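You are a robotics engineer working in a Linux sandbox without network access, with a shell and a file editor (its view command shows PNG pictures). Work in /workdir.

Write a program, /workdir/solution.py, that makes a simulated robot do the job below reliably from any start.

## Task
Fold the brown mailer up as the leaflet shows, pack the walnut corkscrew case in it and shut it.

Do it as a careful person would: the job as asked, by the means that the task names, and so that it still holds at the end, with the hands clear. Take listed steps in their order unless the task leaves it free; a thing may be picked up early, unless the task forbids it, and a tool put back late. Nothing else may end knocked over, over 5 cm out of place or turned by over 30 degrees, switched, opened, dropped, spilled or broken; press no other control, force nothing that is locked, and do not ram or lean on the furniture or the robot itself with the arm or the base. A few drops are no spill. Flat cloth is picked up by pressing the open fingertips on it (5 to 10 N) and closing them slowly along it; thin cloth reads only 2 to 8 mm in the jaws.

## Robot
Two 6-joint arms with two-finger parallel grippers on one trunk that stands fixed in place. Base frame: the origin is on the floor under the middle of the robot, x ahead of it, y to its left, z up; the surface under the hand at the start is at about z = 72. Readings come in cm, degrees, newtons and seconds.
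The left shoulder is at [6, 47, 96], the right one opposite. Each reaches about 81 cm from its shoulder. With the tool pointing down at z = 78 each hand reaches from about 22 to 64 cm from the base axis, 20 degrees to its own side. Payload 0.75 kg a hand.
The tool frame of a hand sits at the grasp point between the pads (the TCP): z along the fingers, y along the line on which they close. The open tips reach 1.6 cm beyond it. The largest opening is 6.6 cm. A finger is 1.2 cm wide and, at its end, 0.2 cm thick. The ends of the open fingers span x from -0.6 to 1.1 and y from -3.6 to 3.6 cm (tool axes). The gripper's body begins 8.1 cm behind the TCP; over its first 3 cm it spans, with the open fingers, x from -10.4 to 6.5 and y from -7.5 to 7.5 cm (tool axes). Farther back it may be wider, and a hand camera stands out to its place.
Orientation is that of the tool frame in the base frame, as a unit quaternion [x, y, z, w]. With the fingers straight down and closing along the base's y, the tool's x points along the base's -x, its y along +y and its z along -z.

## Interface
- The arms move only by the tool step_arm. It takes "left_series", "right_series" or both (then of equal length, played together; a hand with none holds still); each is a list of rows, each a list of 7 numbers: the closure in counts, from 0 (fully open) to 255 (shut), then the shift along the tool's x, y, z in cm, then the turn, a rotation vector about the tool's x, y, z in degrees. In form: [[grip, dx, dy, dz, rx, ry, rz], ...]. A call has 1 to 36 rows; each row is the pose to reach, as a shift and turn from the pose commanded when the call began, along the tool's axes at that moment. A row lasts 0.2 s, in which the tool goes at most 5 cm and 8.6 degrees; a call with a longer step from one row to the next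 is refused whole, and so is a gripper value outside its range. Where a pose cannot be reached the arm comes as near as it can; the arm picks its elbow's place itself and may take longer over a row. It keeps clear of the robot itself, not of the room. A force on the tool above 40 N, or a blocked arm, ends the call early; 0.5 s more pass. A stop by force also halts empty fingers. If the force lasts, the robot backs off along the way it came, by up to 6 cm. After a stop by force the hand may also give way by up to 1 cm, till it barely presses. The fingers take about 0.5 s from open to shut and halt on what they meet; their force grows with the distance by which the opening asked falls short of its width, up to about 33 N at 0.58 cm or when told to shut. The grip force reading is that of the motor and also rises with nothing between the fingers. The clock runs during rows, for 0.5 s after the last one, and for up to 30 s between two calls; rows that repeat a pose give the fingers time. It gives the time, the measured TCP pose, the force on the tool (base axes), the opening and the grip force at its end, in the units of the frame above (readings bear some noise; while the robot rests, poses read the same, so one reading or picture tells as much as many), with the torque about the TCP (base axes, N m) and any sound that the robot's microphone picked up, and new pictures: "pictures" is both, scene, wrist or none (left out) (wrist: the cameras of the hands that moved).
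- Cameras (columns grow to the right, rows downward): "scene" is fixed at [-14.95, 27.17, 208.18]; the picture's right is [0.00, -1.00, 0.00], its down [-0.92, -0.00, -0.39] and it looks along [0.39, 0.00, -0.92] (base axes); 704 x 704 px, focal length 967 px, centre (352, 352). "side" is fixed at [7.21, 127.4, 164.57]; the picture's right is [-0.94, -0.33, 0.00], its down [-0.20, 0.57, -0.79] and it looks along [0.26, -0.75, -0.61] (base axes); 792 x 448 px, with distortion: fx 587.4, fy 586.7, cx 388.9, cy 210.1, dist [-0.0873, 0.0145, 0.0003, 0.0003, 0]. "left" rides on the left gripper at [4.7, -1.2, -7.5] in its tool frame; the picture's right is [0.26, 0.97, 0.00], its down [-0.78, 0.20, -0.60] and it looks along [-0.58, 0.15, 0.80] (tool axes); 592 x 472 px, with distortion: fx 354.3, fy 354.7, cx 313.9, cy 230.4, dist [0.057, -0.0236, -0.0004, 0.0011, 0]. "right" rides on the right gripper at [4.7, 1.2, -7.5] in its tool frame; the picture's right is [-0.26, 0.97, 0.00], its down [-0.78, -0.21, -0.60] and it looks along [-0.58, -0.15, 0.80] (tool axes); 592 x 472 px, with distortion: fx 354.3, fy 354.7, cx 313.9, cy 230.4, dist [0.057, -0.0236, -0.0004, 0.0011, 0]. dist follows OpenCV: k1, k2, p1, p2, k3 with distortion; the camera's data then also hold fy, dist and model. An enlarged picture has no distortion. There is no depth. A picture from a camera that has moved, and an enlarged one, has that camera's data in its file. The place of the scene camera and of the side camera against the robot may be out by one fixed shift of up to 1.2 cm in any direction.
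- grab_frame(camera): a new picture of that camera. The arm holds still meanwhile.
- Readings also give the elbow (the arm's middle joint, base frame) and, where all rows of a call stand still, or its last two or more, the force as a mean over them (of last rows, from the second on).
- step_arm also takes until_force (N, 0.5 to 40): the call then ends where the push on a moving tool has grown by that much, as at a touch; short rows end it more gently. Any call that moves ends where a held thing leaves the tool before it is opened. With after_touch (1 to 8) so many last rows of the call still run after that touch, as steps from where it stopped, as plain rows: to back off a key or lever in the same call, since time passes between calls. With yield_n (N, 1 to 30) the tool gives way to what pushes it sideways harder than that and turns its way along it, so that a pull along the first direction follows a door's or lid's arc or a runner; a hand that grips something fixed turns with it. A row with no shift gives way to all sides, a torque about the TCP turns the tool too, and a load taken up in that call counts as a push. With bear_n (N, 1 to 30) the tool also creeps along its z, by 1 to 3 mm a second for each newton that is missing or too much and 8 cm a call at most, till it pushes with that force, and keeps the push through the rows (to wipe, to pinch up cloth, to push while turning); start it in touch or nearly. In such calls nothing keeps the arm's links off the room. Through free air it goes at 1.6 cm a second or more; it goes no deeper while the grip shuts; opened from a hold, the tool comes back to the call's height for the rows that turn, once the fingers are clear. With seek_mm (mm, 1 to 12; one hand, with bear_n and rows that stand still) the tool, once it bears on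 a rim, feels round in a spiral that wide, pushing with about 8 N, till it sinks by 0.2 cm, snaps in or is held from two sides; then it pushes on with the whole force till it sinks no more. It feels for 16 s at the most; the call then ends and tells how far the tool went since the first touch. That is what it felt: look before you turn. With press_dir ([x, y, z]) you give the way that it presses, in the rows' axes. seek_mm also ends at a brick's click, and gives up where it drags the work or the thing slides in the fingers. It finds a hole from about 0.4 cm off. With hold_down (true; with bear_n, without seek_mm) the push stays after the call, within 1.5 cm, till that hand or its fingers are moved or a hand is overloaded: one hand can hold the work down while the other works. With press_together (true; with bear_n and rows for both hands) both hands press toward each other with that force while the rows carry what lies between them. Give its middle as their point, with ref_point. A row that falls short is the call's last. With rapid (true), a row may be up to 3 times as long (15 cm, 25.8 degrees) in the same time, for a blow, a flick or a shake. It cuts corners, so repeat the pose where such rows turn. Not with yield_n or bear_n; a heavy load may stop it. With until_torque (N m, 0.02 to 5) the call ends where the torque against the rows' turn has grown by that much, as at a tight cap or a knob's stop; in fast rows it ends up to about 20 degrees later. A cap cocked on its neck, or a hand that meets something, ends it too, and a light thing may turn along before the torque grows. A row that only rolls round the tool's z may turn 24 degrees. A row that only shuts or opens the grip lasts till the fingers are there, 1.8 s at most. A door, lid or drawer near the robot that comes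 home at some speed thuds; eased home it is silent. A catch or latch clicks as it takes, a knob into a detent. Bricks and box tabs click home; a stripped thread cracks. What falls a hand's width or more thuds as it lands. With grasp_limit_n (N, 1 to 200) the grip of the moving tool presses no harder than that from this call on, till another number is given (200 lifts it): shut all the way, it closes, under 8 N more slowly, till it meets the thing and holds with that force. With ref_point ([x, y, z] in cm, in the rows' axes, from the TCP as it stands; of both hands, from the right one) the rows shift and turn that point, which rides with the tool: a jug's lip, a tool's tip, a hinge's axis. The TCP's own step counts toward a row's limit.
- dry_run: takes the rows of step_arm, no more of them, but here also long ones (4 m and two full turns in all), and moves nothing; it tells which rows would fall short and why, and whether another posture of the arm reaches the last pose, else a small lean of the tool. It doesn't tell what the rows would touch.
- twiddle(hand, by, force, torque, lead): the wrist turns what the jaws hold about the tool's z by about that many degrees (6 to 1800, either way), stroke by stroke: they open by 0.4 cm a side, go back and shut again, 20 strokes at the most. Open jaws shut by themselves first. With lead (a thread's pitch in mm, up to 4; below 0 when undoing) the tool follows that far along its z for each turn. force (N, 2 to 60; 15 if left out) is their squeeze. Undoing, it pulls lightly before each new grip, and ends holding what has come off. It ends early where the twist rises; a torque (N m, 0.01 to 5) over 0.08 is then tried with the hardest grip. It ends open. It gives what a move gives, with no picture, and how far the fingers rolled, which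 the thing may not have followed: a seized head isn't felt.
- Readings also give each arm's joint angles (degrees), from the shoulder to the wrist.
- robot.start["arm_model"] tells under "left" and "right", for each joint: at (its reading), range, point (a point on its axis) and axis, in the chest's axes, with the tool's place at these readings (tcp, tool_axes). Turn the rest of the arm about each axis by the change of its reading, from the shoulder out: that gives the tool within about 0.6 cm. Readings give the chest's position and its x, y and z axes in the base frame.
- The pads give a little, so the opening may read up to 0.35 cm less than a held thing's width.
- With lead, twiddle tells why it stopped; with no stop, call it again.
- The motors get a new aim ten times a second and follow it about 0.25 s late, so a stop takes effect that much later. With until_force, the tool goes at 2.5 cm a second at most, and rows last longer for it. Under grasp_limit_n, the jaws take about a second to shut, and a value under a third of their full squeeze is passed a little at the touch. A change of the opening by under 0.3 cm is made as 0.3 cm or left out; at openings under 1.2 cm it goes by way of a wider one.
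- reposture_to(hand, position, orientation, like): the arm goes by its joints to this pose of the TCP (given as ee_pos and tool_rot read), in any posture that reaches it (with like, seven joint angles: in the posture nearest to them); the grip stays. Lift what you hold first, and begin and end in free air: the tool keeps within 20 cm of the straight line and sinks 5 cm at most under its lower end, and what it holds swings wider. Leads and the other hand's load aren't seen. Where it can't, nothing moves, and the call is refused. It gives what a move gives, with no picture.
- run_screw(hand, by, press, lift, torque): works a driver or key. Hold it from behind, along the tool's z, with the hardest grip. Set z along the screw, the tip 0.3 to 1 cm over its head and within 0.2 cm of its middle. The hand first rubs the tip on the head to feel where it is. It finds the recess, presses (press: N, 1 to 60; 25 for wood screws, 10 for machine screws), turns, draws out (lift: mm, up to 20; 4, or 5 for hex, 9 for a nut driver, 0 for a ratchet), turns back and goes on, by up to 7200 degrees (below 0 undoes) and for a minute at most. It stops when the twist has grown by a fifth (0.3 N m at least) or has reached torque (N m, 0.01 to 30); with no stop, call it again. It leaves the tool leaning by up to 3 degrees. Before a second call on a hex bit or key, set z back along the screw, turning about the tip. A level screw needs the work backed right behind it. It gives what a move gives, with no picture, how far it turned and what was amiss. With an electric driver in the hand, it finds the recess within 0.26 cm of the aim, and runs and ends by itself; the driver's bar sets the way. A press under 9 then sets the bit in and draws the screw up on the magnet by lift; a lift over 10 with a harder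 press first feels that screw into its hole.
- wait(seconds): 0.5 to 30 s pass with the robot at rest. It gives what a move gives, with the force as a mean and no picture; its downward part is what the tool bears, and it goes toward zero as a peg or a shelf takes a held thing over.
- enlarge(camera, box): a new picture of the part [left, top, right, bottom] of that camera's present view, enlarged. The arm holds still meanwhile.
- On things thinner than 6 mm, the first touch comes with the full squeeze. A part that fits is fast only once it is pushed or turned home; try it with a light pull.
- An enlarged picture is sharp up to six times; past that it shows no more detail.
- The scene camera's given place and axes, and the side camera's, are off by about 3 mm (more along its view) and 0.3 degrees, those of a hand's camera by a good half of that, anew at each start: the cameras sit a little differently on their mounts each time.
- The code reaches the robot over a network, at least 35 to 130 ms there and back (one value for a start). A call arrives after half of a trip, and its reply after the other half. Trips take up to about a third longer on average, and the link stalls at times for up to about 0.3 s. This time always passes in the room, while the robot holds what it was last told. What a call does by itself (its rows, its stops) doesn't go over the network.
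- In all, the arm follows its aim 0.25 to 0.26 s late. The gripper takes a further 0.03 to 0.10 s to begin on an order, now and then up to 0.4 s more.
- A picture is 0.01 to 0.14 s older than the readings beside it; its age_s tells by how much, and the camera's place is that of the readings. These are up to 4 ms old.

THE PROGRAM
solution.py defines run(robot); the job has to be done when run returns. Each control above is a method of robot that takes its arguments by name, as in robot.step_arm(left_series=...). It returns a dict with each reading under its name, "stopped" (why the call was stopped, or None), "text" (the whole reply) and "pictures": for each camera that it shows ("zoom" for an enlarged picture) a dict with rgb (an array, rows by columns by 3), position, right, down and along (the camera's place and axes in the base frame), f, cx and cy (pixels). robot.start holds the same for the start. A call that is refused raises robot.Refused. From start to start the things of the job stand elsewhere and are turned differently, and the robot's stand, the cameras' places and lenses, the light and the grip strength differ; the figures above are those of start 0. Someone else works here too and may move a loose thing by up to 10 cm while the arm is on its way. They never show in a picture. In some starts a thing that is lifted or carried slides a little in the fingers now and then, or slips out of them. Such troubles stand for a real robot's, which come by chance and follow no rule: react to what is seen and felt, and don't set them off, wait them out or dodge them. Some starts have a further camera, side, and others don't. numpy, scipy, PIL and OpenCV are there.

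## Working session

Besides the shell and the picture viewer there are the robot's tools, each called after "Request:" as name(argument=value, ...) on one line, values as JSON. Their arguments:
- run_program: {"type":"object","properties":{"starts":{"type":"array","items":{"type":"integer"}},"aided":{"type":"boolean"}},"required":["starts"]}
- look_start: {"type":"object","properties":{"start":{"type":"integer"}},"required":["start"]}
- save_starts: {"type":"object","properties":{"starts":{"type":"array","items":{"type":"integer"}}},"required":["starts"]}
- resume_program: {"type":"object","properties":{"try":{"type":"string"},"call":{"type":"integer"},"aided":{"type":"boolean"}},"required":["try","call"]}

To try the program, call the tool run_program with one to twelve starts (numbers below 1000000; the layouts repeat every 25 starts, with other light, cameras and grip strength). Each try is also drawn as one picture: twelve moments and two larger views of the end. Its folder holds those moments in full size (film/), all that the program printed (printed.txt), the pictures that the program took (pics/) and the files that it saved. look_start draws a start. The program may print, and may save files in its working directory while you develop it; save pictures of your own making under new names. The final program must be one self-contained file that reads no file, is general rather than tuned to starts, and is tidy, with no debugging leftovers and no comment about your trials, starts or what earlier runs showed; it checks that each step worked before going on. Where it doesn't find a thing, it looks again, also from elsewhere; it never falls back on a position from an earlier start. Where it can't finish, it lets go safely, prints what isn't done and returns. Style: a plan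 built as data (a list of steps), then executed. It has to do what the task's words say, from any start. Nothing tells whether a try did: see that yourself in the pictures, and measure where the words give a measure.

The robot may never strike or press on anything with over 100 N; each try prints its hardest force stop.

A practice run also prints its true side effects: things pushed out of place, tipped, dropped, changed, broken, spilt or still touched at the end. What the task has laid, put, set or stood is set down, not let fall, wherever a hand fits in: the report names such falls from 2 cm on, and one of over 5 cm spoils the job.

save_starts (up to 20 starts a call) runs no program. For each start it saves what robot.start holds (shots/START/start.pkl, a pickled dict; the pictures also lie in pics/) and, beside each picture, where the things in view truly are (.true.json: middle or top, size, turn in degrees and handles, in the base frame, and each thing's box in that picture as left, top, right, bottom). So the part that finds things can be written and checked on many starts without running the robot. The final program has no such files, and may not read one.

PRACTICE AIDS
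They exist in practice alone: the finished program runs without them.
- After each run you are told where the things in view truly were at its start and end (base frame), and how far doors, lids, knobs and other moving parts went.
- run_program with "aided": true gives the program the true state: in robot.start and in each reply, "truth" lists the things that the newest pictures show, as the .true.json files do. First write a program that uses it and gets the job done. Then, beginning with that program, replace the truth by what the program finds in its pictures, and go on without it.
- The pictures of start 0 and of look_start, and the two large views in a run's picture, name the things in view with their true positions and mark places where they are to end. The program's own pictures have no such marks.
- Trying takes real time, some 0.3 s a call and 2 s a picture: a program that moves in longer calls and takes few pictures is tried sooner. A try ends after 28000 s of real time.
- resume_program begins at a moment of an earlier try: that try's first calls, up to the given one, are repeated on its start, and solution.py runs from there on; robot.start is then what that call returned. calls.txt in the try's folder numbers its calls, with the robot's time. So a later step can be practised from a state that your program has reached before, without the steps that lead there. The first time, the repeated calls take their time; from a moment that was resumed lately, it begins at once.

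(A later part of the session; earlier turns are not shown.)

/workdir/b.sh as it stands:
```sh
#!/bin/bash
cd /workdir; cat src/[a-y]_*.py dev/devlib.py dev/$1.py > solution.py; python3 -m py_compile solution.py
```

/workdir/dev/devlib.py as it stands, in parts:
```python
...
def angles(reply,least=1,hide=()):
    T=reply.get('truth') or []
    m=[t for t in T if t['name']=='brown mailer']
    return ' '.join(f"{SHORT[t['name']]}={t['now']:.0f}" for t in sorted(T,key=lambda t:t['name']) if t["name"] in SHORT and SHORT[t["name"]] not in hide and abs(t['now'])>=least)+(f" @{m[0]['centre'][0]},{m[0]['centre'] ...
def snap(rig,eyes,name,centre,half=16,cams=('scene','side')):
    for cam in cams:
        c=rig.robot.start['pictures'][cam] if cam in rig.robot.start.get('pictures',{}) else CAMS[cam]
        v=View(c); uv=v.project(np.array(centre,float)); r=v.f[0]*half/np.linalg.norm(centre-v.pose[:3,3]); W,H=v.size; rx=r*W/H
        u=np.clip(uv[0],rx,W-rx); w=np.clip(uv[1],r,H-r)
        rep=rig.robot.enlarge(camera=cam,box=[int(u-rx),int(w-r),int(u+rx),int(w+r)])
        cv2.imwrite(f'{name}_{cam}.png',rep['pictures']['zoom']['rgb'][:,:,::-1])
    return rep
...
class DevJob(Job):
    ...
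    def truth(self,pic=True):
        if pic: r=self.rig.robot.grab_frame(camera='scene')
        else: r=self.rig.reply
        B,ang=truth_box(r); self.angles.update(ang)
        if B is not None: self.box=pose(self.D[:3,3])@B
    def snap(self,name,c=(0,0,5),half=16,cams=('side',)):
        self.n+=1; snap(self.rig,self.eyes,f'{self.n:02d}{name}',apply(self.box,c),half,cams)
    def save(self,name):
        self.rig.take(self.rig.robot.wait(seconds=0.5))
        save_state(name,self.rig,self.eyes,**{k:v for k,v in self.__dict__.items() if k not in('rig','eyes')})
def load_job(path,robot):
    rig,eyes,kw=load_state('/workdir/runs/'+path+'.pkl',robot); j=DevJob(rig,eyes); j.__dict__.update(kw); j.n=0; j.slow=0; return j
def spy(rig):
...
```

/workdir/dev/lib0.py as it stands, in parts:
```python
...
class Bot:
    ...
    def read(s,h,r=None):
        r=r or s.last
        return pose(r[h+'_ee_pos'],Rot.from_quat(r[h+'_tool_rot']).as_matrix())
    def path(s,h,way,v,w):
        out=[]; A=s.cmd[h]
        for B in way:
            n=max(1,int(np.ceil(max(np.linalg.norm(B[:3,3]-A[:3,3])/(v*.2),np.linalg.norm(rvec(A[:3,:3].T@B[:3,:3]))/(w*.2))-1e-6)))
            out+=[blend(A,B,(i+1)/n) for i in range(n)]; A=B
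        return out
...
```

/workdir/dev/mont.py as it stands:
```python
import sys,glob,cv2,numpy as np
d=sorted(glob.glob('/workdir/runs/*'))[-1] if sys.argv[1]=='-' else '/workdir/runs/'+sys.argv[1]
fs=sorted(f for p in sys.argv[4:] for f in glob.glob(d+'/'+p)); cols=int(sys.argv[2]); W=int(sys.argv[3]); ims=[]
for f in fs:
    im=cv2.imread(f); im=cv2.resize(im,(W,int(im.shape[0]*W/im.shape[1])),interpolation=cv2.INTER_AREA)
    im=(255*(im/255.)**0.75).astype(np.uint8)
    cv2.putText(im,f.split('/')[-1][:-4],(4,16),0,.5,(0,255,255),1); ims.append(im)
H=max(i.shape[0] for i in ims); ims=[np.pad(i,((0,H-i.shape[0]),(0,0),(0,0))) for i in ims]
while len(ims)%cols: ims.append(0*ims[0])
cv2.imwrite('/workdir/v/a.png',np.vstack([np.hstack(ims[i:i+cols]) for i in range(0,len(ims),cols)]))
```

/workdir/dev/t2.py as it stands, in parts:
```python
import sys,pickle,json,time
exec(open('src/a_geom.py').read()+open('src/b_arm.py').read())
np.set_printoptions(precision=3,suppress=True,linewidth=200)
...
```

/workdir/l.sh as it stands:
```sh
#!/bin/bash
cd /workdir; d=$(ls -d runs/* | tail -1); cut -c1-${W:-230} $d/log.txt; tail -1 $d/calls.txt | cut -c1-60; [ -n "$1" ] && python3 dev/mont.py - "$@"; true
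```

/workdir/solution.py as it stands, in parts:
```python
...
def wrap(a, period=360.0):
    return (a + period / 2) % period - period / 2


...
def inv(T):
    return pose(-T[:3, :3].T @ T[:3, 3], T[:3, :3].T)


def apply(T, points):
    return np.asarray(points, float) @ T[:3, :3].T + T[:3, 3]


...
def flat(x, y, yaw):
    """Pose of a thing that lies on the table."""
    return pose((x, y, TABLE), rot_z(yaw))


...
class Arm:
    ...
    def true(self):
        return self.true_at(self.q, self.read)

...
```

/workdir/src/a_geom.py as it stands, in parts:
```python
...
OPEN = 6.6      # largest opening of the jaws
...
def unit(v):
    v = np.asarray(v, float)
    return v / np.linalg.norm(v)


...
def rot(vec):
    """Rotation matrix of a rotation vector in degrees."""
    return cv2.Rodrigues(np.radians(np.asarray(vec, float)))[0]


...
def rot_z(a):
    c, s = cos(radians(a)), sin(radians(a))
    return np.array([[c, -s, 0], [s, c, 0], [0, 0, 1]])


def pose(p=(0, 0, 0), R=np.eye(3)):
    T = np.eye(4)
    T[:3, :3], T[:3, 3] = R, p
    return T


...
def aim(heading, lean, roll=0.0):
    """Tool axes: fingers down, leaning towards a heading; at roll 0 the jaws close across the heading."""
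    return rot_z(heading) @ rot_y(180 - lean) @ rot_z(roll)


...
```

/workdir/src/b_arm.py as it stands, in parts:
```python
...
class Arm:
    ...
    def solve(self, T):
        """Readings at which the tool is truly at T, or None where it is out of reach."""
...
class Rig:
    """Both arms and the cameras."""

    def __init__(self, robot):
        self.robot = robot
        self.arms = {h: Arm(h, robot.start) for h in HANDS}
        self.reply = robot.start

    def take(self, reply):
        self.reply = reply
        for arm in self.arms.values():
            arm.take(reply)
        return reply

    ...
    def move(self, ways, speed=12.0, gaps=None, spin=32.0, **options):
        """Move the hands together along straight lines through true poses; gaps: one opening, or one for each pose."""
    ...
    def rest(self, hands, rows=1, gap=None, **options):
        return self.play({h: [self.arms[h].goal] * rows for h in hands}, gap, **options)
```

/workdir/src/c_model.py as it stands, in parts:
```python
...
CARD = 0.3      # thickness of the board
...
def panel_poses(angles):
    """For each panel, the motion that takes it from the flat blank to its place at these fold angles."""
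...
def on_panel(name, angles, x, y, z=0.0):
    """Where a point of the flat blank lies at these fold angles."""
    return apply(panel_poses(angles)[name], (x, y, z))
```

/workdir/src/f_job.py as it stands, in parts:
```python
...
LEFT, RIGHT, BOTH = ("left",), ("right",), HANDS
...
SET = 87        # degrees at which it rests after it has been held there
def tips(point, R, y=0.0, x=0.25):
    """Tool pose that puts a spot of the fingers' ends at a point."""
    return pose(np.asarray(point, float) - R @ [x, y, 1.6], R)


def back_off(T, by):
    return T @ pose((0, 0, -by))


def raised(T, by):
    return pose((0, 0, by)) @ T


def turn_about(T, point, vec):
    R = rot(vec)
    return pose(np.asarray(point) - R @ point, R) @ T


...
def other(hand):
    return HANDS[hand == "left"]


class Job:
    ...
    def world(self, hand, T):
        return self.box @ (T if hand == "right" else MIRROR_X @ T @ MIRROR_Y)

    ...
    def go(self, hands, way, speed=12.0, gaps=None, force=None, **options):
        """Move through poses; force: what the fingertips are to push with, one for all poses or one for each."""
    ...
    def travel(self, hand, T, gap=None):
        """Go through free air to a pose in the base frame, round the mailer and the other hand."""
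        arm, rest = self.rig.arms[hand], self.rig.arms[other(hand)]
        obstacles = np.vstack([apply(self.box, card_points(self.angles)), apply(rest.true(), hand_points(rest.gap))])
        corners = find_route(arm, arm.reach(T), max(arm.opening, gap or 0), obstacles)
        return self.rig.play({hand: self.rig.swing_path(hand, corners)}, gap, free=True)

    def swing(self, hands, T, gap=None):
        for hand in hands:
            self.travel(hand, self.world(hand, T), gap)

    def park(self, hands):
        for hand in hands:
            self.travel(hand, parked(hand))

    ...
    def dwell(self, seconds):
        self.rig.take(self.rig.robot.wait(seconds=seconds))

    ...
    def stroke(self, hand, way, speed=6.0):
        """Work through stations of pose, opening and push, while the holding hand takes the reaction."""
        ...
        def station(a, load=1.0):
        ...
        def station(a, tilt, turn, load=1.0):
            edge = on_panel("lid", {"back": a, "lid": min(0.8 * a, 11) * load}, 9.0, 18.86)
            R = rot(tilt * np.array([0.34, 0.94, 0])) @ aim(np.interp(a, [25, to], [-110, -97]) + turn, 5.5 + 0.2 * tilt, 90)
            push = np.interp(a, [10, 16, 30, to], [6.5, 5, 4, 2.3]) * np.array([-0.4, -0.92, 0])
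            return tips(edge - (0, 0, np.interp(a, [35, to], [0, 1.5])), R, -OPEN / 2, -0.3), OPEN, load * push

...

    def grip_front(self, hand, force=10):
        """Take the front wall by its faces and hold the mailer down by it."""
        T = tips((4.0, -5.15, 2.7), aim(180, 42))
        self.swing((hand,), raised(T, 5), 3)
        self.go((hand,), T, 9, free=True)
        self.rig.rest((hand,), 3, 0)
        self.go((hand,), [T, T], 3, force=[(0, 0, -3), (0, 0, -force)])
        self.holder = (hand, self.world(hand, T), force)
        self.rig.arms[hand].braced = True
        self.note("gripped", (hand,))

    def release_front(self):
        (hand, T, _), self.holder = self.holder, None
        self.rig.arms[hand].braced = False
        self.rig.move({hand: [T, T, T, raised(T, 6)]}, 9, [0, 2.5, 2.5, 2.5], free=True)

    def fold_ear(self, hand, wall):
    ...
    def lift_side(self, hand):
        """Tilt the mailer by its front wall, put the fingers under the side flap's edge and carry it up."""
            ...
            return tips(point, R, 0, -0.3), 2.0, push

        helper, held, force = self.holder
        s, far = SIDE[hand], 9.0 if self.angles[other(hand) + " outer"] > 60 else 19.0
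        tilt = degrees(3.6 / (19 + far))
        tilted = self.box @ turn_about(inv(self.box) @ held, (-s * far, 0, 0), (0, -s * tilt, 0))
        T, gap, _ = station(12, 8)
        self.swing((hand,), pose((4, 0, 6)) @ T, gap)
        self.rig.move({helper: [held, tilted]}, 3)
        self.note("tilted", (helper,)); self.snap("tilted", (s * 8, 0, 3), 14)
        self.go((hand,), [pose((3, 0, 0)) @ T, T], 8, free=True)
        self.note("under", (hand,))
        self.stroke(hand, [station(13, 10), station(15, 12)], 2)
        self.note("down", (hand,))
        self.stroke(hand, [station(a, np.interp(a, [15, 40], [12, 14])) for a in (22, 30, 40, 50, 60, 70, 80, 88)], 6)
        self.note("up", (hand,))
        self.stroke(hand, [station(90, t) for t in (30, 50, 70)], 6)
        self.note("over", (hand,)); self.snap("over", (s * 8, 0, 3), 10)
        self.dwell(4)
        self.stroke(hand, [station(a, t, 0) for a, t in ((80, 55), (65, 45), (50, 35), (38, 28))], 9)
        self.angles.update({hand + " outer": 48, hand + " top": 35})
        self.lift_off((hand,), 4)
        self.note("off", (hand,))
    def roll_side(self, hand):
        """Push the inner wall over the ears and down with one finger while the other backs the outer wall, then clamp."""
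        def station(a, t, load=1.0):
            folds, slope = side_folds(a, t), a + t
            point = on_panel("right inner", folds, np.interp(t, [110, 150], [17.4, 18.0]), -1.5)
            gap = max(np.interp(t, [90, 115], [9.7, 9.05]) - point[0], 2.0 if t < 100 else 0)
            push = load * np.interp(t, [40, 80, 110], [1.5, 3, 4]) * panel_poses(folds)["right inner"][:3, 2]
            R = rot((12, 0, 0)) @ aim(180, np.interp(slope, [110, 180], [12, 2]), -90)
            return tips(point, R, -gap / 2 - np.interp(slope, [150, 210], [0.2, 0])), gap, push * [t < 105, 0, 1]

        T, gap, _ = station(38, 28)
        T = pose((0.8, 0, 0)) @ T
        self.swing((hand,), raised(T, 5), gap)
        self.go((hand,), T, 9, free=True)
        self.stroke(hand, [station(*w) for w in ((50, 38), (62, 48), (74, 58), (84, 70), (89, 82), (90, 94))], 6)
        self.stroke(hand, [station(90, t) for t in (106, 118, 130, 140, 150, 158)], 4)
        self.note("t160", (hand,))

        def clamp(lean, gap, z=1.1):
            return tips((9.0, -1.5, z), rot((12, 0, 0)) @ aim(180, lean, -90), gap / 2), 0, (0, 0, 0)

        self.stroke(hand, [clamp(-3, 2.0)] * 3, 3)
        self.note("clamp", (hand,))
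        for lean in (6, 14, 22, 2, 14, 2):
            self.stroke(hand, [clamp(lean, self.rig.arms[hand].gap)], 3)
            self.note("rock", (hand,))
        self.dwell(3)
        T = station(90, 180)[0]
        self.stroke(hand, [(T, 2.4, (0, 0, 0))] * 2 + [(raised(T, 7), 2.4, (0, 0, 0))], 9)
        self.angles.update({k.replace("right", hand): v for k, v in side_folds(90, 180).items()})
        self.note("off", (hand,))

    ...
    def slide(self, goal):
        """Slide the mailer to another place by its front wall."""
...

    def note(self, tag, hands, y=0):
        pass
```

```bash
cd /workdir && cp src/f_job.py dev/f_job_051.py && python3 - <<'E'
import re
p='src/f_job.py'; s=open(p).read()
s=s.replace('''    def grip_front(self, hand, force=10):
        """Take the front wall by its faces and hold the mailer down by it."""
        T = tips((4.0, -5.15, 2.7), aim(180, 42))
''','''    def grip_front(self, hand, force=10):
        """Take the front wall by its faces and hold the mailer down by it."""
        T = tips((4.0, -5.15, 2.7), aim(180, 42))
        if self.angles[hand + " outer"] > 60:
            T = tips((4.3, -5.15, 2.7), aim(180, 29, 180))
''')
s=s.replace('''        self.rig.move({helper: [held, tilted]}, 3)
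''','''        self.rig.arms[helper].braced = False
        self.rig.move({helper: [held, tilted]}, 3)
''')
s=s.replace('''        self.note("down", (hand,))
''','''        self.rig.arms[helper].braced = True
        self.note("down", (hand,))
''')
s=s.replace('''        for lean in (6, 14, 22, 2, 14, 2):
            self.stroke(hand, [clamp(lean, self.rig.arms[hand].gap)], 3)
            self.note("rock", (hand,))
        self.dwell(3)
''','''        for out, back in ((8, -6), (12, -8), (16, -10), (20, -10)):
            for lean in (out, back):
                self.stroke(hand, [clamp(lean, self.rig.arms[hand].gap)], 3)
                self.note("rock", (hand,))
            if self.rig.clicks > clicks:
                break
        self.stroke(hand, [clamp(0, self.rig.arms[hand].gap)], 3)
''')
s=s.replace('''        T, gap, _ = station(38, 28)
''','''        clicks = self.rig.clicks
        T, gap, _ = station(38, 28)
''')
open(p,'w').write(s)
p='src/b_arm.py'; s=open(p).read()
s=s.replace('''    """Both arms and the cameras."""
''','''    """Both arms."""

    clicks = 0      # how many have been heard
''')
s=s.replace('''        self.reply = reply
        for arm in self.arms.values():''','''        self.reply = reply
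        self.clicks += "click" in reply["text"]
        for arm in self.arms.values():''')
open(p,'w').write(s)
E
cat > dev/e25.py <<'E'
ASIDE=pose((24,-1,16),aim(180,25,0))
def run(robot):
    j=load_job('050_start2/s6',robot); rig=j.rig; spy(rig); j.truth()
    j.hide=('lfe','lbe','lid','rfe','rbe')
    j.roll_side('right')
    j.release_front(); j.swing(('left',),ASIDE); j.truth()
    j.grip_front('right'); j.save('s7')
    j.lift_side('left'); j.truth(); j.save('s8')
    j.roll_side('left'); j.snap('end',half=12,cams=('scene','side')); j.save('s9')
E
./b.sh e25 && python3 dev/fake.py
```

```text
t160    r[ 60  46  81 -11  45 -112] hh=1.8 low=3.7 HH=1.6 card=1.7(tuck) fing=0.2(right outer) Hcard=0.1(front)
clamp   r[ 61  49  76 -13  52 -110] hh=3.4 low=3.7 HH=4.2 card=2.2(lid) fing=0.1(right outer) Hcard=0.1(front)
rock    r[ 57  42  90  -8  34 -116] hh=3.8 low=3.7 HH=5.6 card=2.2(right wing) fing=0.1(right front ear) Hcard=0.1(front)
rock    r[ 61  49  76 -14  55 -109] hh=4.0 low=3.7 HH=4.4 card=2.2(lid) fing=0.1(right front ear) Hcard=0.1(front)
rock    r[ 56  41  94  -4  28 -119] hh=4.2 low=3.7 card=2.2(right wing) fing=0.1(right front ear) Hcard=0.1(front)
rock    r[ 61  50  73 -15  58 -109] hh=4.0 low=3.7 HH=3.7 card=2.2(lid) fing=0.1(right front ear) Hcard=0.1(front)
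rock    r[ 55  40  97  1  22 -125] hh=4.1 low=3.7 q5=22.5 card=2.1(right wing) fing=0.1(right front ear) Hcard=0.1(front)
rock    r[ 61  51  71 -15  61 -109] hh=3.6 low=3.7 HH=3.0 card=2.1(lid) fing=0.0(right front ear) Hcard=0.1(front)
rock    r[ 54  39 100  10  17 -135] hh=4.1 low=3.7 q5=17.2 dq=12.6 card=2.2(right wing) fing=0.0(right outer) Hcard=0.1(front)
rock    r[ 61  51  71 -15  61 -109] hh=3.6 low=3.7 dq=12.6 HH=3.0 card=2.1(lid) fing=0.0(right front ear) Hcard=0.1(front)
off     r[ 59  37  82  -9  52 -115] hh=2.9 low=3.7 HH=4.7 card=2.2(right wing) fing=0.1(right front ear) Hcard=0.1(front)
gripped r[ 54 41 96 42 25 110] hh=2.6 low=4.5 plat=5.1 q5=24.6 card=2.2(tuck) fing=0.1(front)
tilted  r[ 52 39 101 70 22 82] low=4.4 q5=22.3 dq=14.3 card=2.5(tuck) fing=0.1(right top)
under   l[ 21  34 127  85  41 -157] low=3.0
down    l[ 21  32 127  84  41 -155] low=3.1 q5=22.4 fing=2.5 Hcard=0.0(front)
up      l[ 37  23 125  91  29 -134] low=4.6 q5=25.0 card=5.1 fing=1.7(left top) Hcard=0.0(front)
over    l[ 40  28 122  97  27 -137] low=5.0 q5=25.0 card=2.3(left wing) fing=0.9(left top) Hcard=0.0(front)
off     l[ 21  18 129  69  44 -136] low=4.9 card=3.8 fing=1.3(left top) Hcard=0.0(front)
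t160    l[ 53  36 103 -17  36 -122] hh=3.6 low=4.9 q5=22.8 HH=2.8 card=1.7(tuck) fing=0.2(left outer) Hcard=0.0(front)
clamp   l[ 55  38  99 -20  42 -119] hh=3.2 low=4.9 HH=2.6 card=2.2(lid) fing=0.1(left outer) Hcard=0.0(front)
rock    l[ 50  33 109 -11  26 -130] hh=4.2 low=4.9 HH=5.8 card=2.2(left wing) fing=0.1(left front ear) Hcard=0.0(front)
rock    l[ 55  38  99 -22  45 -118] hh=3.6 low=4.9 HH=3.0 card=2.2(lid) fing=0.1(left outer) Hcard=0.0(front)
rock    l[ 49  33 112  -4  21 -138] hh=4.8 low=4.9 q5=20.7 card=2.2(left wing) fing=0.1(left outer) Hcard=0.0(front)
rock    l[ 55  39  97 -22  48 -117] hh=3.2 low=4.9 HH=2.6 card=2.2(lid) fing=0.1(left front ear) Hcard=0.0(front)
rock    l[ 47  32 114  8  16 -151] hh=4.4 low=4.9 q5=16.2 dq=18.1 card=2.2(left wing) fing=0.1(left outer) Hcard=0.0(front)
rock    l[ 56  40  95 -23  50 -116] hh=2.8 low=4.9 q5=22.2 dq=16.4 HH=2.2 card=2.1(lid) fing=0.1(left outer) Hcard=0.0(front)
FAILED the left hand cannot reach [35.5 13.9 74.5]Traceback (most recent call last):
  File "/workdir/dev/fake.py", line 62, in stroke
    INS.append(1); _stroke(j,hand,way,*a,**k); INS.clear()
                   ~~~~~~~^^^^^^^^^^^^^^^^^^^
  File "/workdir/solution.py", line 793, in stroke
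    ways = {hand: [self.rig.arms[hand].loaded(self.world(hand, T), F) for (T, _, _), F in zip(way, pushes)]}
                   ~~~~~~~~~~~~~~~~~~~~~~~~~~^^^^^^^^^^^^^^^^^^^^^^^^
  File "/workdir/solution.py", line 151, in loaded
    q = self.reach(T)
  File "/workdir/solution.py", line 187, in reach
    raise Failed(f"the {self.hand} hand cannot reach {np.round(T[:3, 3], 1)}")
solution.Failed: the left hand cannot reach [35.5 13.9 74.5]
```

```bash
cd /workdir && ls runs | tail -3 && cat dev/e25.py && grep -n "for out, back" -A8 src/f_job.py
```

```text
049_start2
050_start2
051_start2
ASIDE=pose((24,-1,16),aim(180,25,0))
def run(robot):
    j=load_job('050_start2/s6',robot); rig=j.rig; spy(rig); j.truth()
    j.hide=('lfe','lbe','lid','rfe','rbe')
    j.roll_side('right')
    j.release_front(); j.swing(('left',),ASIDE); j.truth()
    j.grip_front('right'); j.save('s7')
    j.lift_side('left'); j.truth(); j.save('s8')
    j.roll_side('left'); j.snap('end',half=12,cams=('scene','side')); j.save('s9')
343:        for out, back in ((8, -6), (12, -8), (16, -10), (20, -10)):
344-            for lean in (out, back):
345-                self.stroke(hand, [clamp(lean, self.rig.arms[hand].gap)], 3)
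346-                self.note("rock", (hand,))
347-            if self.rig.clicks > clicks:
348-                break
349-        self.stroke(hand, [clamp(0, self.rig.arms[hand].gap)], 3)
350-        T = station(90, 180)[0]
351-        self.stroke(hand, [(T, 2.4, (0, 0, 0))] * 2 + [(raised(T, 7), 2.4, (0, 0, 0))], 9)
```

```bash
cd /workdir && sed -i 's/for out, back in ((8, -6), (12, -8), (16, -10), (20, -10)):/for out, back in ((8, -6), (12, -8), (14, -10), (14, -10)):/' src/f_job.py && ./b.sh e25 && python3 dev/fake.py | tail -3 | cut -c1-150
```

```text
rock    l[ 48  32 113  1  18 -144] hh=4.0 low=4.9 q5=18.3 dq=13.9 card=2.2(left wing) fing=0.1(left outer) Hcard=0.0(front)
rock    l[ 56  40  95 -23  50 -116] hh=2.8 low=4.9 dq=13.9 HH=2.2 card=2.1(lid) fing=0.1(left outer) Hcard=0.0(front)
off     l[ 53  26 103 -14  44 -126] hh=3.8 low=4.9 HH=4.2 card=2.2(left wing) fing=0.1(left outer) Hcard=0.0(front)
```

Request:
resume_program(try="050_start2", call=162, aided=true)

```text
start 2: the program ran to its end; ended at 433 s after 44 calls; force stops 0; side effects: mailer front is still touched; picture: runs/052_start2/film.png
truly, at the start (base frame, cm): brown mailer middle [29.2, 1.5, 72.1], turned -78.0 degrees; walnut corkscrew case middle [58.2, -10.7, 73.4], turned 57.0 degrees; brown mailer inside top [29.6, 1.6, 72.3], turned -78.0 degrees; brown mailer right inner wall middle [32.7, -14.8, 72.1], turned to 0.0 degrees (shut 90.0, open 0.0); brown mailer right wall top middle [32.1, -12.2, 72.1], turned to 0.0 degrees (shut 90.0, open 0.0); brown mailer left lid wing middle [42.0, 13.9, 72.1], turned to 0.0 degrees (shut 90.0, open 0.0); brown mailer left back ear middle [34.2, 13.5, 72.1], turned to 0.0 degrees (shut 90.0, open 0.0);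 brown mailer right outer wall middle [31.6, -9.5, 72.1], turned to -0.0 degrees (shut 90.0, open 0.0); brown mailer right back ear middle [38.7, -7.4, 72.1], turned to 0.0 degrees (shut 90.0, open 0.0); brown mailer lid middle [43.8, 4.6, 72.1], turned to -0.0 degrees (shut 90.0, open 0.0); brown mailer back wall middle [36.6, 3.1, 72.1], turned to -0.0 degrees (shut 90.0, open 0.0); brown mailer tuck flap middle [50.7, 6.1, 72.1], turned to 0.0 degrees (shut 90.0, open 0.0); brown mailer left outer wall middle [26.9, 12.5, 72.1], turned to -0.0 degrees (shut 90.0, open 0.0); brown mailer right front ear middle [24.2, -10.5, 72.1], turned to -0.0 degrees (shut 90.0, open 0.0); brown mailer right lid wing middle [45.9, -4.5, 72.1], turned to 0.0 degrees (shut 90.0, open 0.0); brown mailer left wall top middle [26.3, 15.2, 72.1], turned to -0.0 degrees (shut 90.0, open 0.0)
truly, at the end (base frame, cm): brown mailer middle [37.3, 4.5, 72.1], turned -90.0 degrees; walnut corkscrew case middle [58.2, -10.7, 73.4], turned 57.0 degrees; brown mailer inside top [37.7, 4.5, 72.3], turned -90.0 degrees; brown mailer right front ear middle [34.4, -4.0, 74.4], turned to 89.4 degrees (shut 90.0, open 0.0); brown mailer left wall top middle [37.4, 13.0, 77.0], turned to 79.6 degrees (shut 90.0, open 0.0); brown mailer front wall middle [32.2, 4.5, 74.5], turned to 90.3 degrees (shut 90.0, open 0.0); brown mailer right inner wall middle [37.3, -3.7, 74.7], turned to 99.4 degrees (shut 90.0, open 0.0); brown mailer right wall top middle [37.3, -4.0, 77.0], turned to 79.6 degrees (shut 90.0, open 0.0); brown mailer right outer wall middle [37.3, -4.4, 74.6], turned to 89.5 degrees (shut 90.0, open 0.0); brown mailer left lid wing middle [42.0, 13.9, 82.0], turned to -0.6 degrees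 (shut 90.0, open 0.0); brown mailer left inner wall middle [37.4, 12.6, 74.8], turned to 99.4 degrees (shut 90.0, open 0.0); brown mailer left outer wall middle [37.4, 13.3, 74.6], turned to 89.5 degrees (shut 90.0, open 0.0); brown mailer left front ear middle [34.4, 13.0, 74.4], turned to 89.4 degrees (shut 90.0, open 0.0); brown mailer left back ear middle [40.3, 13.0, 74.4], turned to 89.4 degrees (shut 90.0, open 0.0); brown mailer lid middle [41.9, 4.5, 81.9], turned to 7.6 degrees (shut 90.0, open 0.0); brown mailer back wall middle [42.5, 4.5, 74.6], turned to 89.2 degrees (shut 90.0, open 0.0)
truly, parts that move: brown mailer right inner wall turns from 90 (shut) to 0 (open) degrees: 0 at the start, 0 to 111 on the way, 99.4 at the end; brown mailer right wall top turns from 90 (shut) to 0 (open) degrees: 0 at the start, 0 to 98.4 on the way, 79.6 at the end; brown mailer left lid wing turns from 90 (shut) to 0 (open) degrees: 0 at the start, -0.6 to 0.1 on the way, -0.6 at the end; brown mailer left back ear turns from 90 (shut) to 0 (open) degrees: 0 at the start, 0 to 91.7 on the way, 89.4 at the end; brown mailer right outer wall turns from 90 (shut) to 0 (open) degrees: -0 at the start, -0 to 90.6 on the way, 89.5 at the end; brown mailer right back ear turns from 90 (shut) to 0 (open) degrees: 0 at the start, 0 to 92.9 on the way, 89.4 at the end; brown mailer lid turns from 90 (shut) to 0 (open) degrees: -0 at the start, -0 to 8.6 on the way, 7.6 at the end; brown mailer back wall turns from 90 (shut) to 0 (open) degrees: -0 at the start, -0 to 89.2 on the way, 89.2 at the end
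```

```bash
cd /workdir && ./l.sh 2 700 '*end*'
```

```text
366s t160 R miss(-0.1 0.1 0.0) g2.4 F9 H(-0.5 0.2 -0.1) F25 B=87 F=90 ri=58 ro=90 rt=98 @37.3,4.7 -90 t0  
368s clamp R miss(0.5 0.4 0.4) g0.9 F21 H(-0.5 0.2 -0.1) F23 B=86 F=90 ri=110 ro=90 rt=70 @37.4,4.8 -89 t0  
369s rock R miss(-0.1 0.4 0.2) g1.0 F22 H(-0.5 0.2 -0.1) F21 B=86 F=90 ri=111 ro=90 rt=69 @37.4,4.7 -90 t0  
   TXT heard: click
370s rock R miss(0.2 0.2 0.2) g0.9 F23 H(-0.4 0.1 -0.1) F18 B=86 F=90 ri=100 ro=90 rt=80 @37.3,4.6 -90 t0  
373s off H(-0.4 0.1 -0.1) F21 B=88 F=90 ri=99 ro=90 rt=80 @37.3,4.6 -90 t0  
392s gripped R miss(-0.1 0.2 -0.1) g0.2 F15 B=88 F=90 ri=99 ro=90 rt=80 @37.6,4.7 -90 t0  
saved s7 t 393.1
396s tilted R miss(-0.0 -0.1 -0.0) g0.2 F16 B=88 F=90 ri=99 ro=90 rt=80 @37.3,4.5 -90 t7  
398s under L miss(-0.6 0.4 -0.1) g2.0 F11 H(0.6 0.2 0.5) F11 B=88 F=90 lo=2 ri=99 ro=90 rt=80 @37.6,4.2 -90 t7  
400s down L miss(0.4 0.1 0.2) g2.0 F10 H(0.4 0.2 -0.1) F20 B=88 F=91 li=10 lo=18 lt=11 ri=99 ro=90 rt=80 @37.5,4.1 -90 t0  
404s up L miss(0.4 -0.4 0.1) g2.0 F10 H(0.4 0.2 -0.1) F17 B=88 F=91 li=5 lo=88 lt=6 ri=99 ro=90 rt=80 @37.5,4.2 -90 t0  
405s over L miss(0.0 -0.2 0.0) g2.0 F13 H(0.4 0.2 -0.1) F17 B=88 F=91 li=9 lo=91 lt=72 ri=99 ro=90 rt=80 @37.5,4.2 -90 t0  
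413s off H(0.3 0.2 -0.1) F15 B=88 F=91 lo=51 lt=41 ri=99 ro=90 rt=80 @37.6,4.3 -90 t0  
saved s8 t 414.7
424s t160 L miss(0.1 0.2 0.2) g2.4 F7 H(0.2 0.2 -0.1) F14 B=89 F=90 li=58 lo=90 lt=99 ri=99 ro=90 rt=80 @37.6,4.3 -90 t0  
426s clamp L miss(-0.4 0.5 0.5) g0.8 F19 H(0.3 0.3 -0.1) F14 B=89 F=90 li=109 lo=90 lt=71 ri=99 ro=90 rt=80 @37.7,4.2 -90 t0  
428s rock L miss(0.2 0.4 0.3) g1.0 F16 H(0.1 0.0 -0.1) F12 B=89 F=90 li=110 lo=90 lt=70 ri=99 ro=90 rt=80 @37.4,4.4 -91 t0  
   TXT heard: click
429s rock L miss(-0.1 0.1 0.3) g0.9 F18 H(0.0 -0.1 -0.1) F15 B=89 F=90 li=100 lo=90 lt=80 ri=99 ro=90 rt=80 @37.3,4.5 -90 t0  
432s off H(0.0 -0.1 -0.1) F16 B=89 F=90 li=99 lo=90 lt=80 ri=99 ro=90 rt=80 @37.3,4.5 -90 t0  
saved s9 t 433.1
206 433.1 s wait
```

View /workdir/v/a.png

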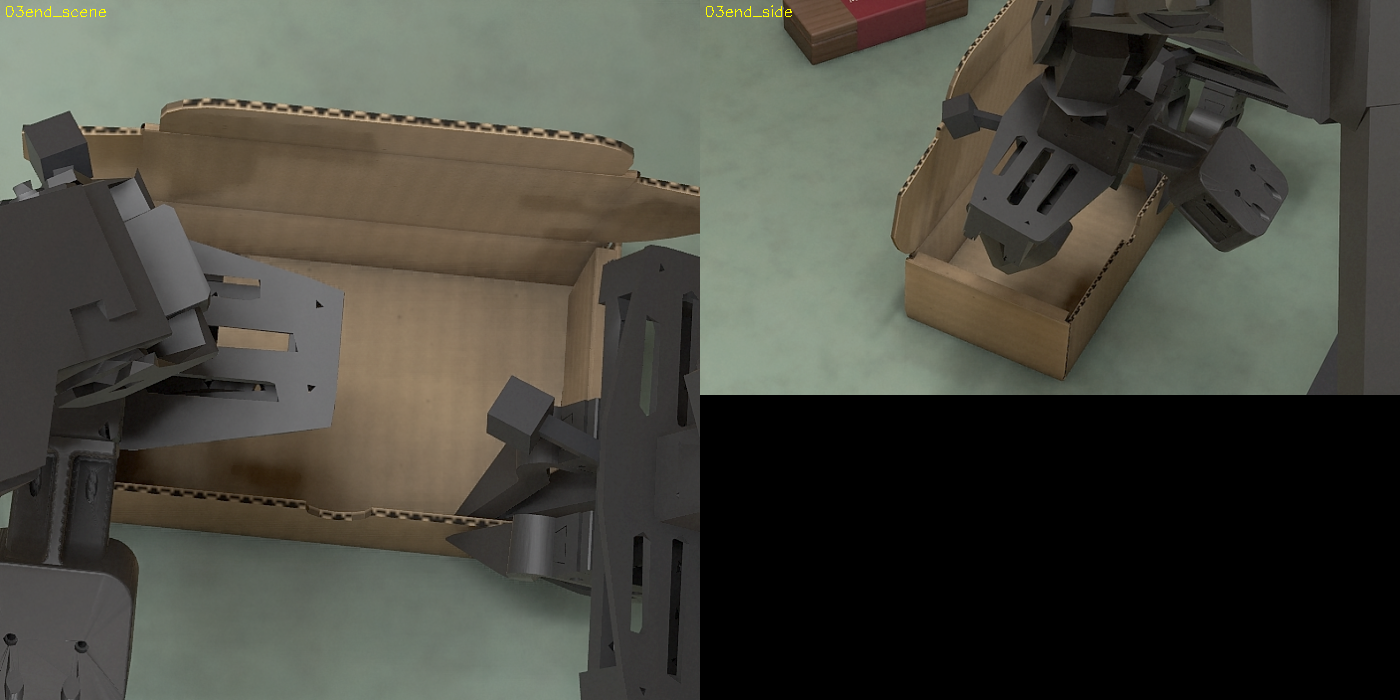

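```bash
cd /workdir && cat dev/e22.py && ls shots/0 shots/0/pics && python3 - <<'E'
import json,glob,pickle,numpy as np,sys
sys.path.insert(0,'.')
from solution import *
for s in range(25):
    f=glob.glob(f'shots/{s}/**/*scene*.true.json',recursive=True)[0]; T=json.load(open(f))
    T=T if isinstance(T,list) else T.get('things',T)
    if s==0: print([t for t in T if 'walnut' in t['name']]); print([t['name'] for t in T])
    d={t['name']:t for t in T}; m=d.get('brown mailer'); c=d.get('walnut corkscrew case')
    if not c or not m: print(s,'missing',list(d)[:4]); continue
    B=flat(*m['centre'][:2],m['yaw']); p=apply(inv(B),c['centre'])
    r=np.array(c['centre'][:2])-(6,-47)
    print(s,'box',m['centre'][:2],m['yaw'],'case',c['centre'][:2],c['yaw'],c['size'],'in box',p[:2].round(0),'R %.0f'%np.linalg.norm(r),'axis-radial %.0f'%wrap(c['yaw']-degrees(atan2(r[1],r[0])),180))
E
```

```text
ASIDE=pose((24,-1,16),aim(180,25,0))
def run(robot):
    j=load_job('037_start2/s3',robot); rig=j.rig; spy(rig); j.truth(); j.angles['front']=88
    j.park(RIGHT)
    j.lift_lid('left'); j.let_go()
    j.swing(LEFT,ASIDE); j.truth(); j.save('s3b')
    j.raise_back('left'); j.let_go()
    j.swing(LEFT,ASIDE); j.truth(); j.save('s4')
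    for hand in ('left','right'):
        j.swing((hand,),ASIDE); j.truth()
        j.grip_front(other(hand))
        j.fold_ear(hand,'back')
        j.fold_ear(hand,'front')
        if hand=='left': j.release_front()
    j.save('s5')
    j.lift_side('right'); j.save('s6')
shots/0:
pics
start.pkl

shots/0/pics:
000_left.json
000_left.png
000_left.true.json
000_right.json
000_right.png
000_right.true.json
000_scene.json
000_scene.png
000_scene.true.json
000_side.json
000_side.png
000_side.true.json
[{'name': 'walnut corkscrew case', 'centre': [53.3, -6.8, 73.4], 'size': [12.5, 4.8, 2.8], 'yaw': 40.0, 'tilt': 0, 'foot_top_z': [72.0, 74.8], 'box': [530, 244, 610, 323]}]
['brown mailer', 'walnut corkscrew case', 'brown mailer inside', 'brown mailer right back ear', 'brown mailer right inner wall', 'brown mailer right wall top', 'brown mailer right outer wall', 'brown mailer right lid wing', 'brown mailer right front ear', 'brown mailer back wall', 'brown mailer lid', 'brown mailer left back ear', 'brown mailer left outer wall', 'brown mailer left wall top', 'brown mailer left inner wall', 'brown mailer tuck flap']
0 box [32.6, 7.8] -92.0 case [53.3, -6.8] 40.0 [12.5, 4.8, 2.8] in box [14. 21.] R 62 axis-radial -0
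1 box [35.9, 11.2] -110.0 case [45.2, -14.8] 155.0 [12.5, 4.8, 2.8] in box [21. 18.] R 51 axis-radial -64
2 box [29.2, 1.5] -78.0 case [58.2, -10.7] 57.0 [12.5, 4.8, 2.8] in box [18. 26.] R 64 axis-radial 22
3 box [37.5, 12.0] -67.0 case [50.6, -14.5] -172.0 [12.5, 4.8, 2.8] in box [30.  2.] R 55 axis-radial -28
4 box [29.2, 2.7] -59.0 case [46.6, -16.3] 52.0 [12.5, 4.8, 2.8] in box [25.  5.] R 51 axis-radial 15
5 box [26.6, 11.9] -83.0 case [42.8, -10.9] 38.0 [12.5, 4.8, 2.8] in box [25. 13.] R 52 axis-radial -6
6 box [36.1, 21.1] -90.0 case [56.8, -0.1] -151.0 [12.5, 4.8, 2.8] in box [21. 21.] R 69 axis-radial -14
7 box [32.7, 9.1] -78.0 case [43.7, -10.1] -134.0 [12.5, 4.8, 2.8] in box [21.  7.] R 53 axis-radial 2
8 box [38.2, 11.8] -90.0 case [39.7, -17.5] -24.0 [12.5, 4.8, 2.8] in box [29.  2.] R 45 axis-radial -65
9 box [37.6, 7.9] 12.0 case [44.0, -13.7] -29.0 [12.5, 4.8, 2.8] in box [  2. -22.] R 51 axis-radial -70
10 box [28.2, -6.7] -71.0 case [61.0, -13.0] -160.0 [12.5, 4.8, 2.8] in box [17. 29.] R 65 axis-radial -12
11 box [36.6, 15.6] -62.0 case [55.6, -7.8] -121.0 [12.5, 4.8, 2.8] in box [30.  6.] R 63 axis-radial 21
12 box [28.3, 13.0] -50.0 case [43.9, -9.5] 173.0 [12.5, 4.8, 2.8] in box [27. -3.] R 53 axis-radial -52
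13 box [34.7, 7.7] -81.0 case [55.5, -11.3] 104.0 [12.5, 4.8, 2.8] in box [22. 18.] R 61 axis-radial 68
14 box [26.0, 4.4] -92.0 case [53.1, -17.3] 91.0 [12.5, 4.8, 2.8] in box [21. 28.] R 56 axis-radial 59
15 box [37.2, 21.7] -87.0 case [52.7, 0.7] -71.0 [12.5, 4.8, 2.8] in box [22. 14.] R 67 axis-radial 63
16 box [34.7, 10.4] -79.0 case [50.5, -5.2] 175.0 [12.5, 4.8, 2.8] in box [18. 13.] R 61 axis-radial -48
17 box [40.1, 27.0] -83.0 case [50.1, 1.7] 177.0 [12.5, 4.8, 2.8] in box [26.  7.] R 66 axis-radial -51
18 box [34.6, 10.1] -90.0 case [54.7, -15.9] -177.0 [12.5, 4.8, 2.8] in box [26. 20.] R 58 axis-radial -30
19 box [33.7, 14.2] -107.0 case [58.9, -11.6] 161.0 [12.5, 4.8, 2.8] in box [17. 32.] R 64 axis-radial -53
20 box [32.7, 11.6] -111.0 case [49.4, -10.0] -103.0 [12.5, 4.8, 2.8] in box [14. 23.] R 57 axis-radial 37
21 box [30.7, 8.2] -58.0 case [46.4, -10.3] -119.0 [12.5, 4.8, 2.8] in box [24.  4.] R 55 axis-radial 19
22 box [30.2, 14.0] -95.0 case [43.4, -14.2] 23.0 [12.5, 4.8, 2.8] in box [27. 16.] R 50 axis-radial -18
23 box [36.8, 9.0] -62.0 case [59.2, -11.9] 135.0 [12.5, 4.8, 2.8] in box [29. 10.] R 64 axis-radial -78
24 box [31.6, 12.9] -105.0 case [58.9, -4.7] 19.0 [12.5, 4.8, 2.8] in box [10. 31.] R 68 axis-radial -20
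```

```bash
cd /workdir && python3 - <<'E'
p='src/f_job.py'; s=open(p).read()
s=s.replace('''    def note(self, tag, hands, y=0):
''','''    def case_grasp(self, case):
        """The case's frame turned to point away from the arm, and the pose in it from which to take the case."""
        arm = self.rig.arms["right"]
        if case[:3, 0] @ (case[:3, 3] - arm.shoulder) < 0:
            case = case @ pose(R=rot_z(180))
        for lean in range(6, 37, 5):
            grasp = tips((0, 0, 0.7 + 0.01 * lean), aim(0, lean))
            if arm.solve(pose(1.5 * unit(case[:3, 3] - arm.shoulder)) @ case @ grasp) is not None:
                return case, grasp
        return case, None

    def pick_case(self):
        case, self.grasp = self.case_grasp(self.case)
        T = case @ self.grasp
        self.travel("right", raised(T, 7), OPEN)
        self.rig.move({"right": T}, 8, free=True)
        self.rig.rest(RIGHT, 3, 0)
        self.note("took", RIGHT)
        self.rig.move({"right": raised(T, 9)}, 10)
        self.note("lifted", RIGHT)

    def pack(self):
        def held(y, z, tilt):
            return turn_about(pose((0, y, z), rot_z(180)), (0, y - 2.4, z), (tilt, 0, 0)) @ self.grasp

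        self.swing(RIGHT, held(-2.5, 8.5, 16))
        self.note("above", RIGHT)
        self.go(RIGHT, [held(-1.2, 5.3, 16), held(0.1, 2, 16), held(0.5, 0.5, 16)], 5)
        self.note("in", RIGHT)
        self.go(RIGHT, [held(0.5, CARD, 16), held(0.3, CARD, 10)], 3, force=(0, 0, -3))
        self.note("down", RIGHT)
        self.rig.rest(RIGHT, 3, 5.6)
        self.note("open", RIGHT)
        self.go(RIGHT, [held(0.3, 1, 10), held(-0.5, 3, 16), held(-3, 7, 16)], 8, free=True)
        self.note("off", RIGHT)

    def tuck_grip(self, angles, roll):
        slope = angles["back"] + angles["lid"] + angles["tuck"] - 90
        return tips(on_panel("tuck", angles, 4, 21.2, CARD / 2), rot((slope, 0, 0)) @ aim(180, 16, roll))

    def grip_tuck(self, hand, roll, force=8):
        T = self.tuck_grip(self.angles, roll)
        self.swing((hand,), back_off(T, 6), 5)
        self.go((hand,), T, 9, free=True)
        self.rig.rest((hand,), 4, 0)
        self.go((hand,), [T, T], 3, force=[(0, 0, -3), (0, 0, -force)])
        self.holder = (hand, self.world(hand, T), force)
        self.rig.arms[hand].braced = True
        self.note("gripped", (hand,))

    def fold_wing(self, hand):
        def station(w, load=1.0):
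            folds, marks = {**self.angles, "right wing": w}, [0, 45, 90, 125, 155]
            forward = np.interp(w, marks, [-12, -5, 8, 20, 32]) + folds["back"] + folds["lid"] - 90
            R = rot((forward, 0, 0)) @ aim(180, np.interp(w, marks, [28, 25, 20, 12, 6]), 90)
            x, y = np.interp(w, marks, [0.85, 0.8, 0.25, -0.3, -0.3]), np.interp(w, marks, [0, 0.2, 0.25, 0.2, 0.1])
            push = load * np.interp(w, [0, 15], [1, 4.4]) * panel_poses(folds)["right wing"][:3, 2]
            return tips(on_panel("right wing", folds, 10.9, 16.7), R, y, x), 0, push

        T = pose((0, 1.2, 0)) @ station(0)[0]
        self.swing((hand,), back_off(T, 7), 0)
        self.go((hand,), T, 9, free=True)
        self.stroke(hand, [station(w) for w in np.linspace(0, 155, 14)], 5)
        self.note("over", (hand,))
        self.dwell(7)
        T = station(75)[0]
        self.stroke(hand, [station(w, 0) for w in (140, 120, 100, 75)] + [(back_off(T, 7), 0, (0, 0, 0))], 9)
        self.angles[hand + " wing"] = SET
        self.note("off", (hand,))

    def note(self, tag, hands, y=0):
''')
s=s.replace('''        self.rig.move({hand: [T, T, T, raised(T, 6)]}, 9, [0, 2.5, 2.5, 2.5], free=True)
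''','''        self.rig.move({hand: [T, T, T, raised(T, 6)]}, 9, [0, gap, gap, gap], free=True)
''').replace("def release_front(self):","def release_front(self, gap=2.5):")
open(p,'w').write(s)
p='dev/devlib.py'; s=open(p).read()
s=s.replace('''        if B is not None: self.box=pose(self.D[:3,3])@B
''','''        if B is not None: self.box=pose(self.D[:3,3])@B
        for t in r.get('truth') or []:
            if 'walnut' in t['name']: self.case=pose(self.D[:3,3])@flat(*t['centre'][:2],t['yaw'])
''')
s=s.replace('''+(f" @{m[0]['centre'][0]},{m[0]['centre'][1]} {m[0]['yaw']:.0f} t{m[0].get('tilt')}" if m else '')''','''+(f" @{m[0]['centre'][0]},{m[0]['centre'][1]} {m[0]['yaw']:.0f} t{m[0].get('tilt')}" if m else '')+''.join(f" case{t['centre']} {t['yaw']:.0f} t{t.get('tilt')}" for t in T if 'walnut' in t['name'] and 'case' not in hide)''')
open(p,'w').write(s)
E
cat > dev/e26.py <<'E'
ASIDE=pose((24,-1,16),aim(180,25,0))
def run(robot):
    j=load_job('052_start2/s9',robot); rig=j.rig; spy(rig); j.case=flat(58.2,-10.7,57); j.truth()
    j.hide=('lfe','lbe','rfe','rbe','ri','ro','rt','li','lo','lt')
    j.swing(LEFT,ASIDE)
    j.slide(flat(38.5,0.5,-90)); j.release_front(); j.park(RIGHT); j.truth()
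    j.pick_case(); j.pack(); j.swing(RIGHT,ASIDE); j.truth(); j.snap('packed',half=12,cams=('scene',)); j.save('s10')
    j.hide+=('case',)
    for hand in ('right','left'):
        j.grip_tuck(other(hand),180)
        j.slow=4; j.fold_wing(hand); j.slow=0; j.snap('wing',(0,3,10),half=14,cams=('scene','side'))
        j.release_front(4); j.swing((other(hand),),raised(ASIDE,6)); j.truth()
    j.save('s11')
E
./b.sh e26 && python3 dev/fake.py | cut -c1-170
```

```text
took    r[ 32 60 54 14 46 -32] low=5.0 plat=5.4 q5=23.7 card=1.7(tuck) fing=0.1(right front ear)
lifted  r[ 32 52 52 13 56 -29] card=5.2
above   r[ 59 33 90 -2 30 -30] card=1.8(tuck) fing=2.8
in      r[ 56 45 86  0 22 -35] q5=22.4 card=0.0(tuck) fing=2.0(front)
down    r[ 54 47 82 11 28 -45] low=5.8 q5=22.5 card=0.1(lid) fing=1.4(front)
open    r[ 54 47 82 11 28 -45] low=6.0 card=0.2(tuck) fing=0.1(front)
off     r[ 60 34 91 -3 28 -29] q5=24.5 card=0.1(lid) fing=0.1(front)
gripped l[ 47 34 76  5 58 125] q5=21.2 card=2.3(tuck) fing=0.1(tuck)
over    r[ 61 33 92 -49 39 95] hh=0.1 dq=12.3 HH=2.2 card=4.0 fing=1.3(right wing) Hcard=0.0(tuck)
off     r[ 43 16 101 16 41 33] hh=1.0 HH=2.4 card=4.1 fing=2.0(lid) Hcard=0.0(tuck)
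gripped r[ 48 34 74  8 56 134] card=4.3 fing=0.0(tuck)
over    l[ 60 32 95 -54 40 88] hh=0.1 dq=12.6 HH=2.2 card=4.0 fing=1.2(left wing) Hcard=0.0(tuck)
off     l[ 42 16 102 13 44 23] hh=1.0 HH=2.4 card=4.1 fing=2.0(lid) Hcard=0.0(tuck)
```

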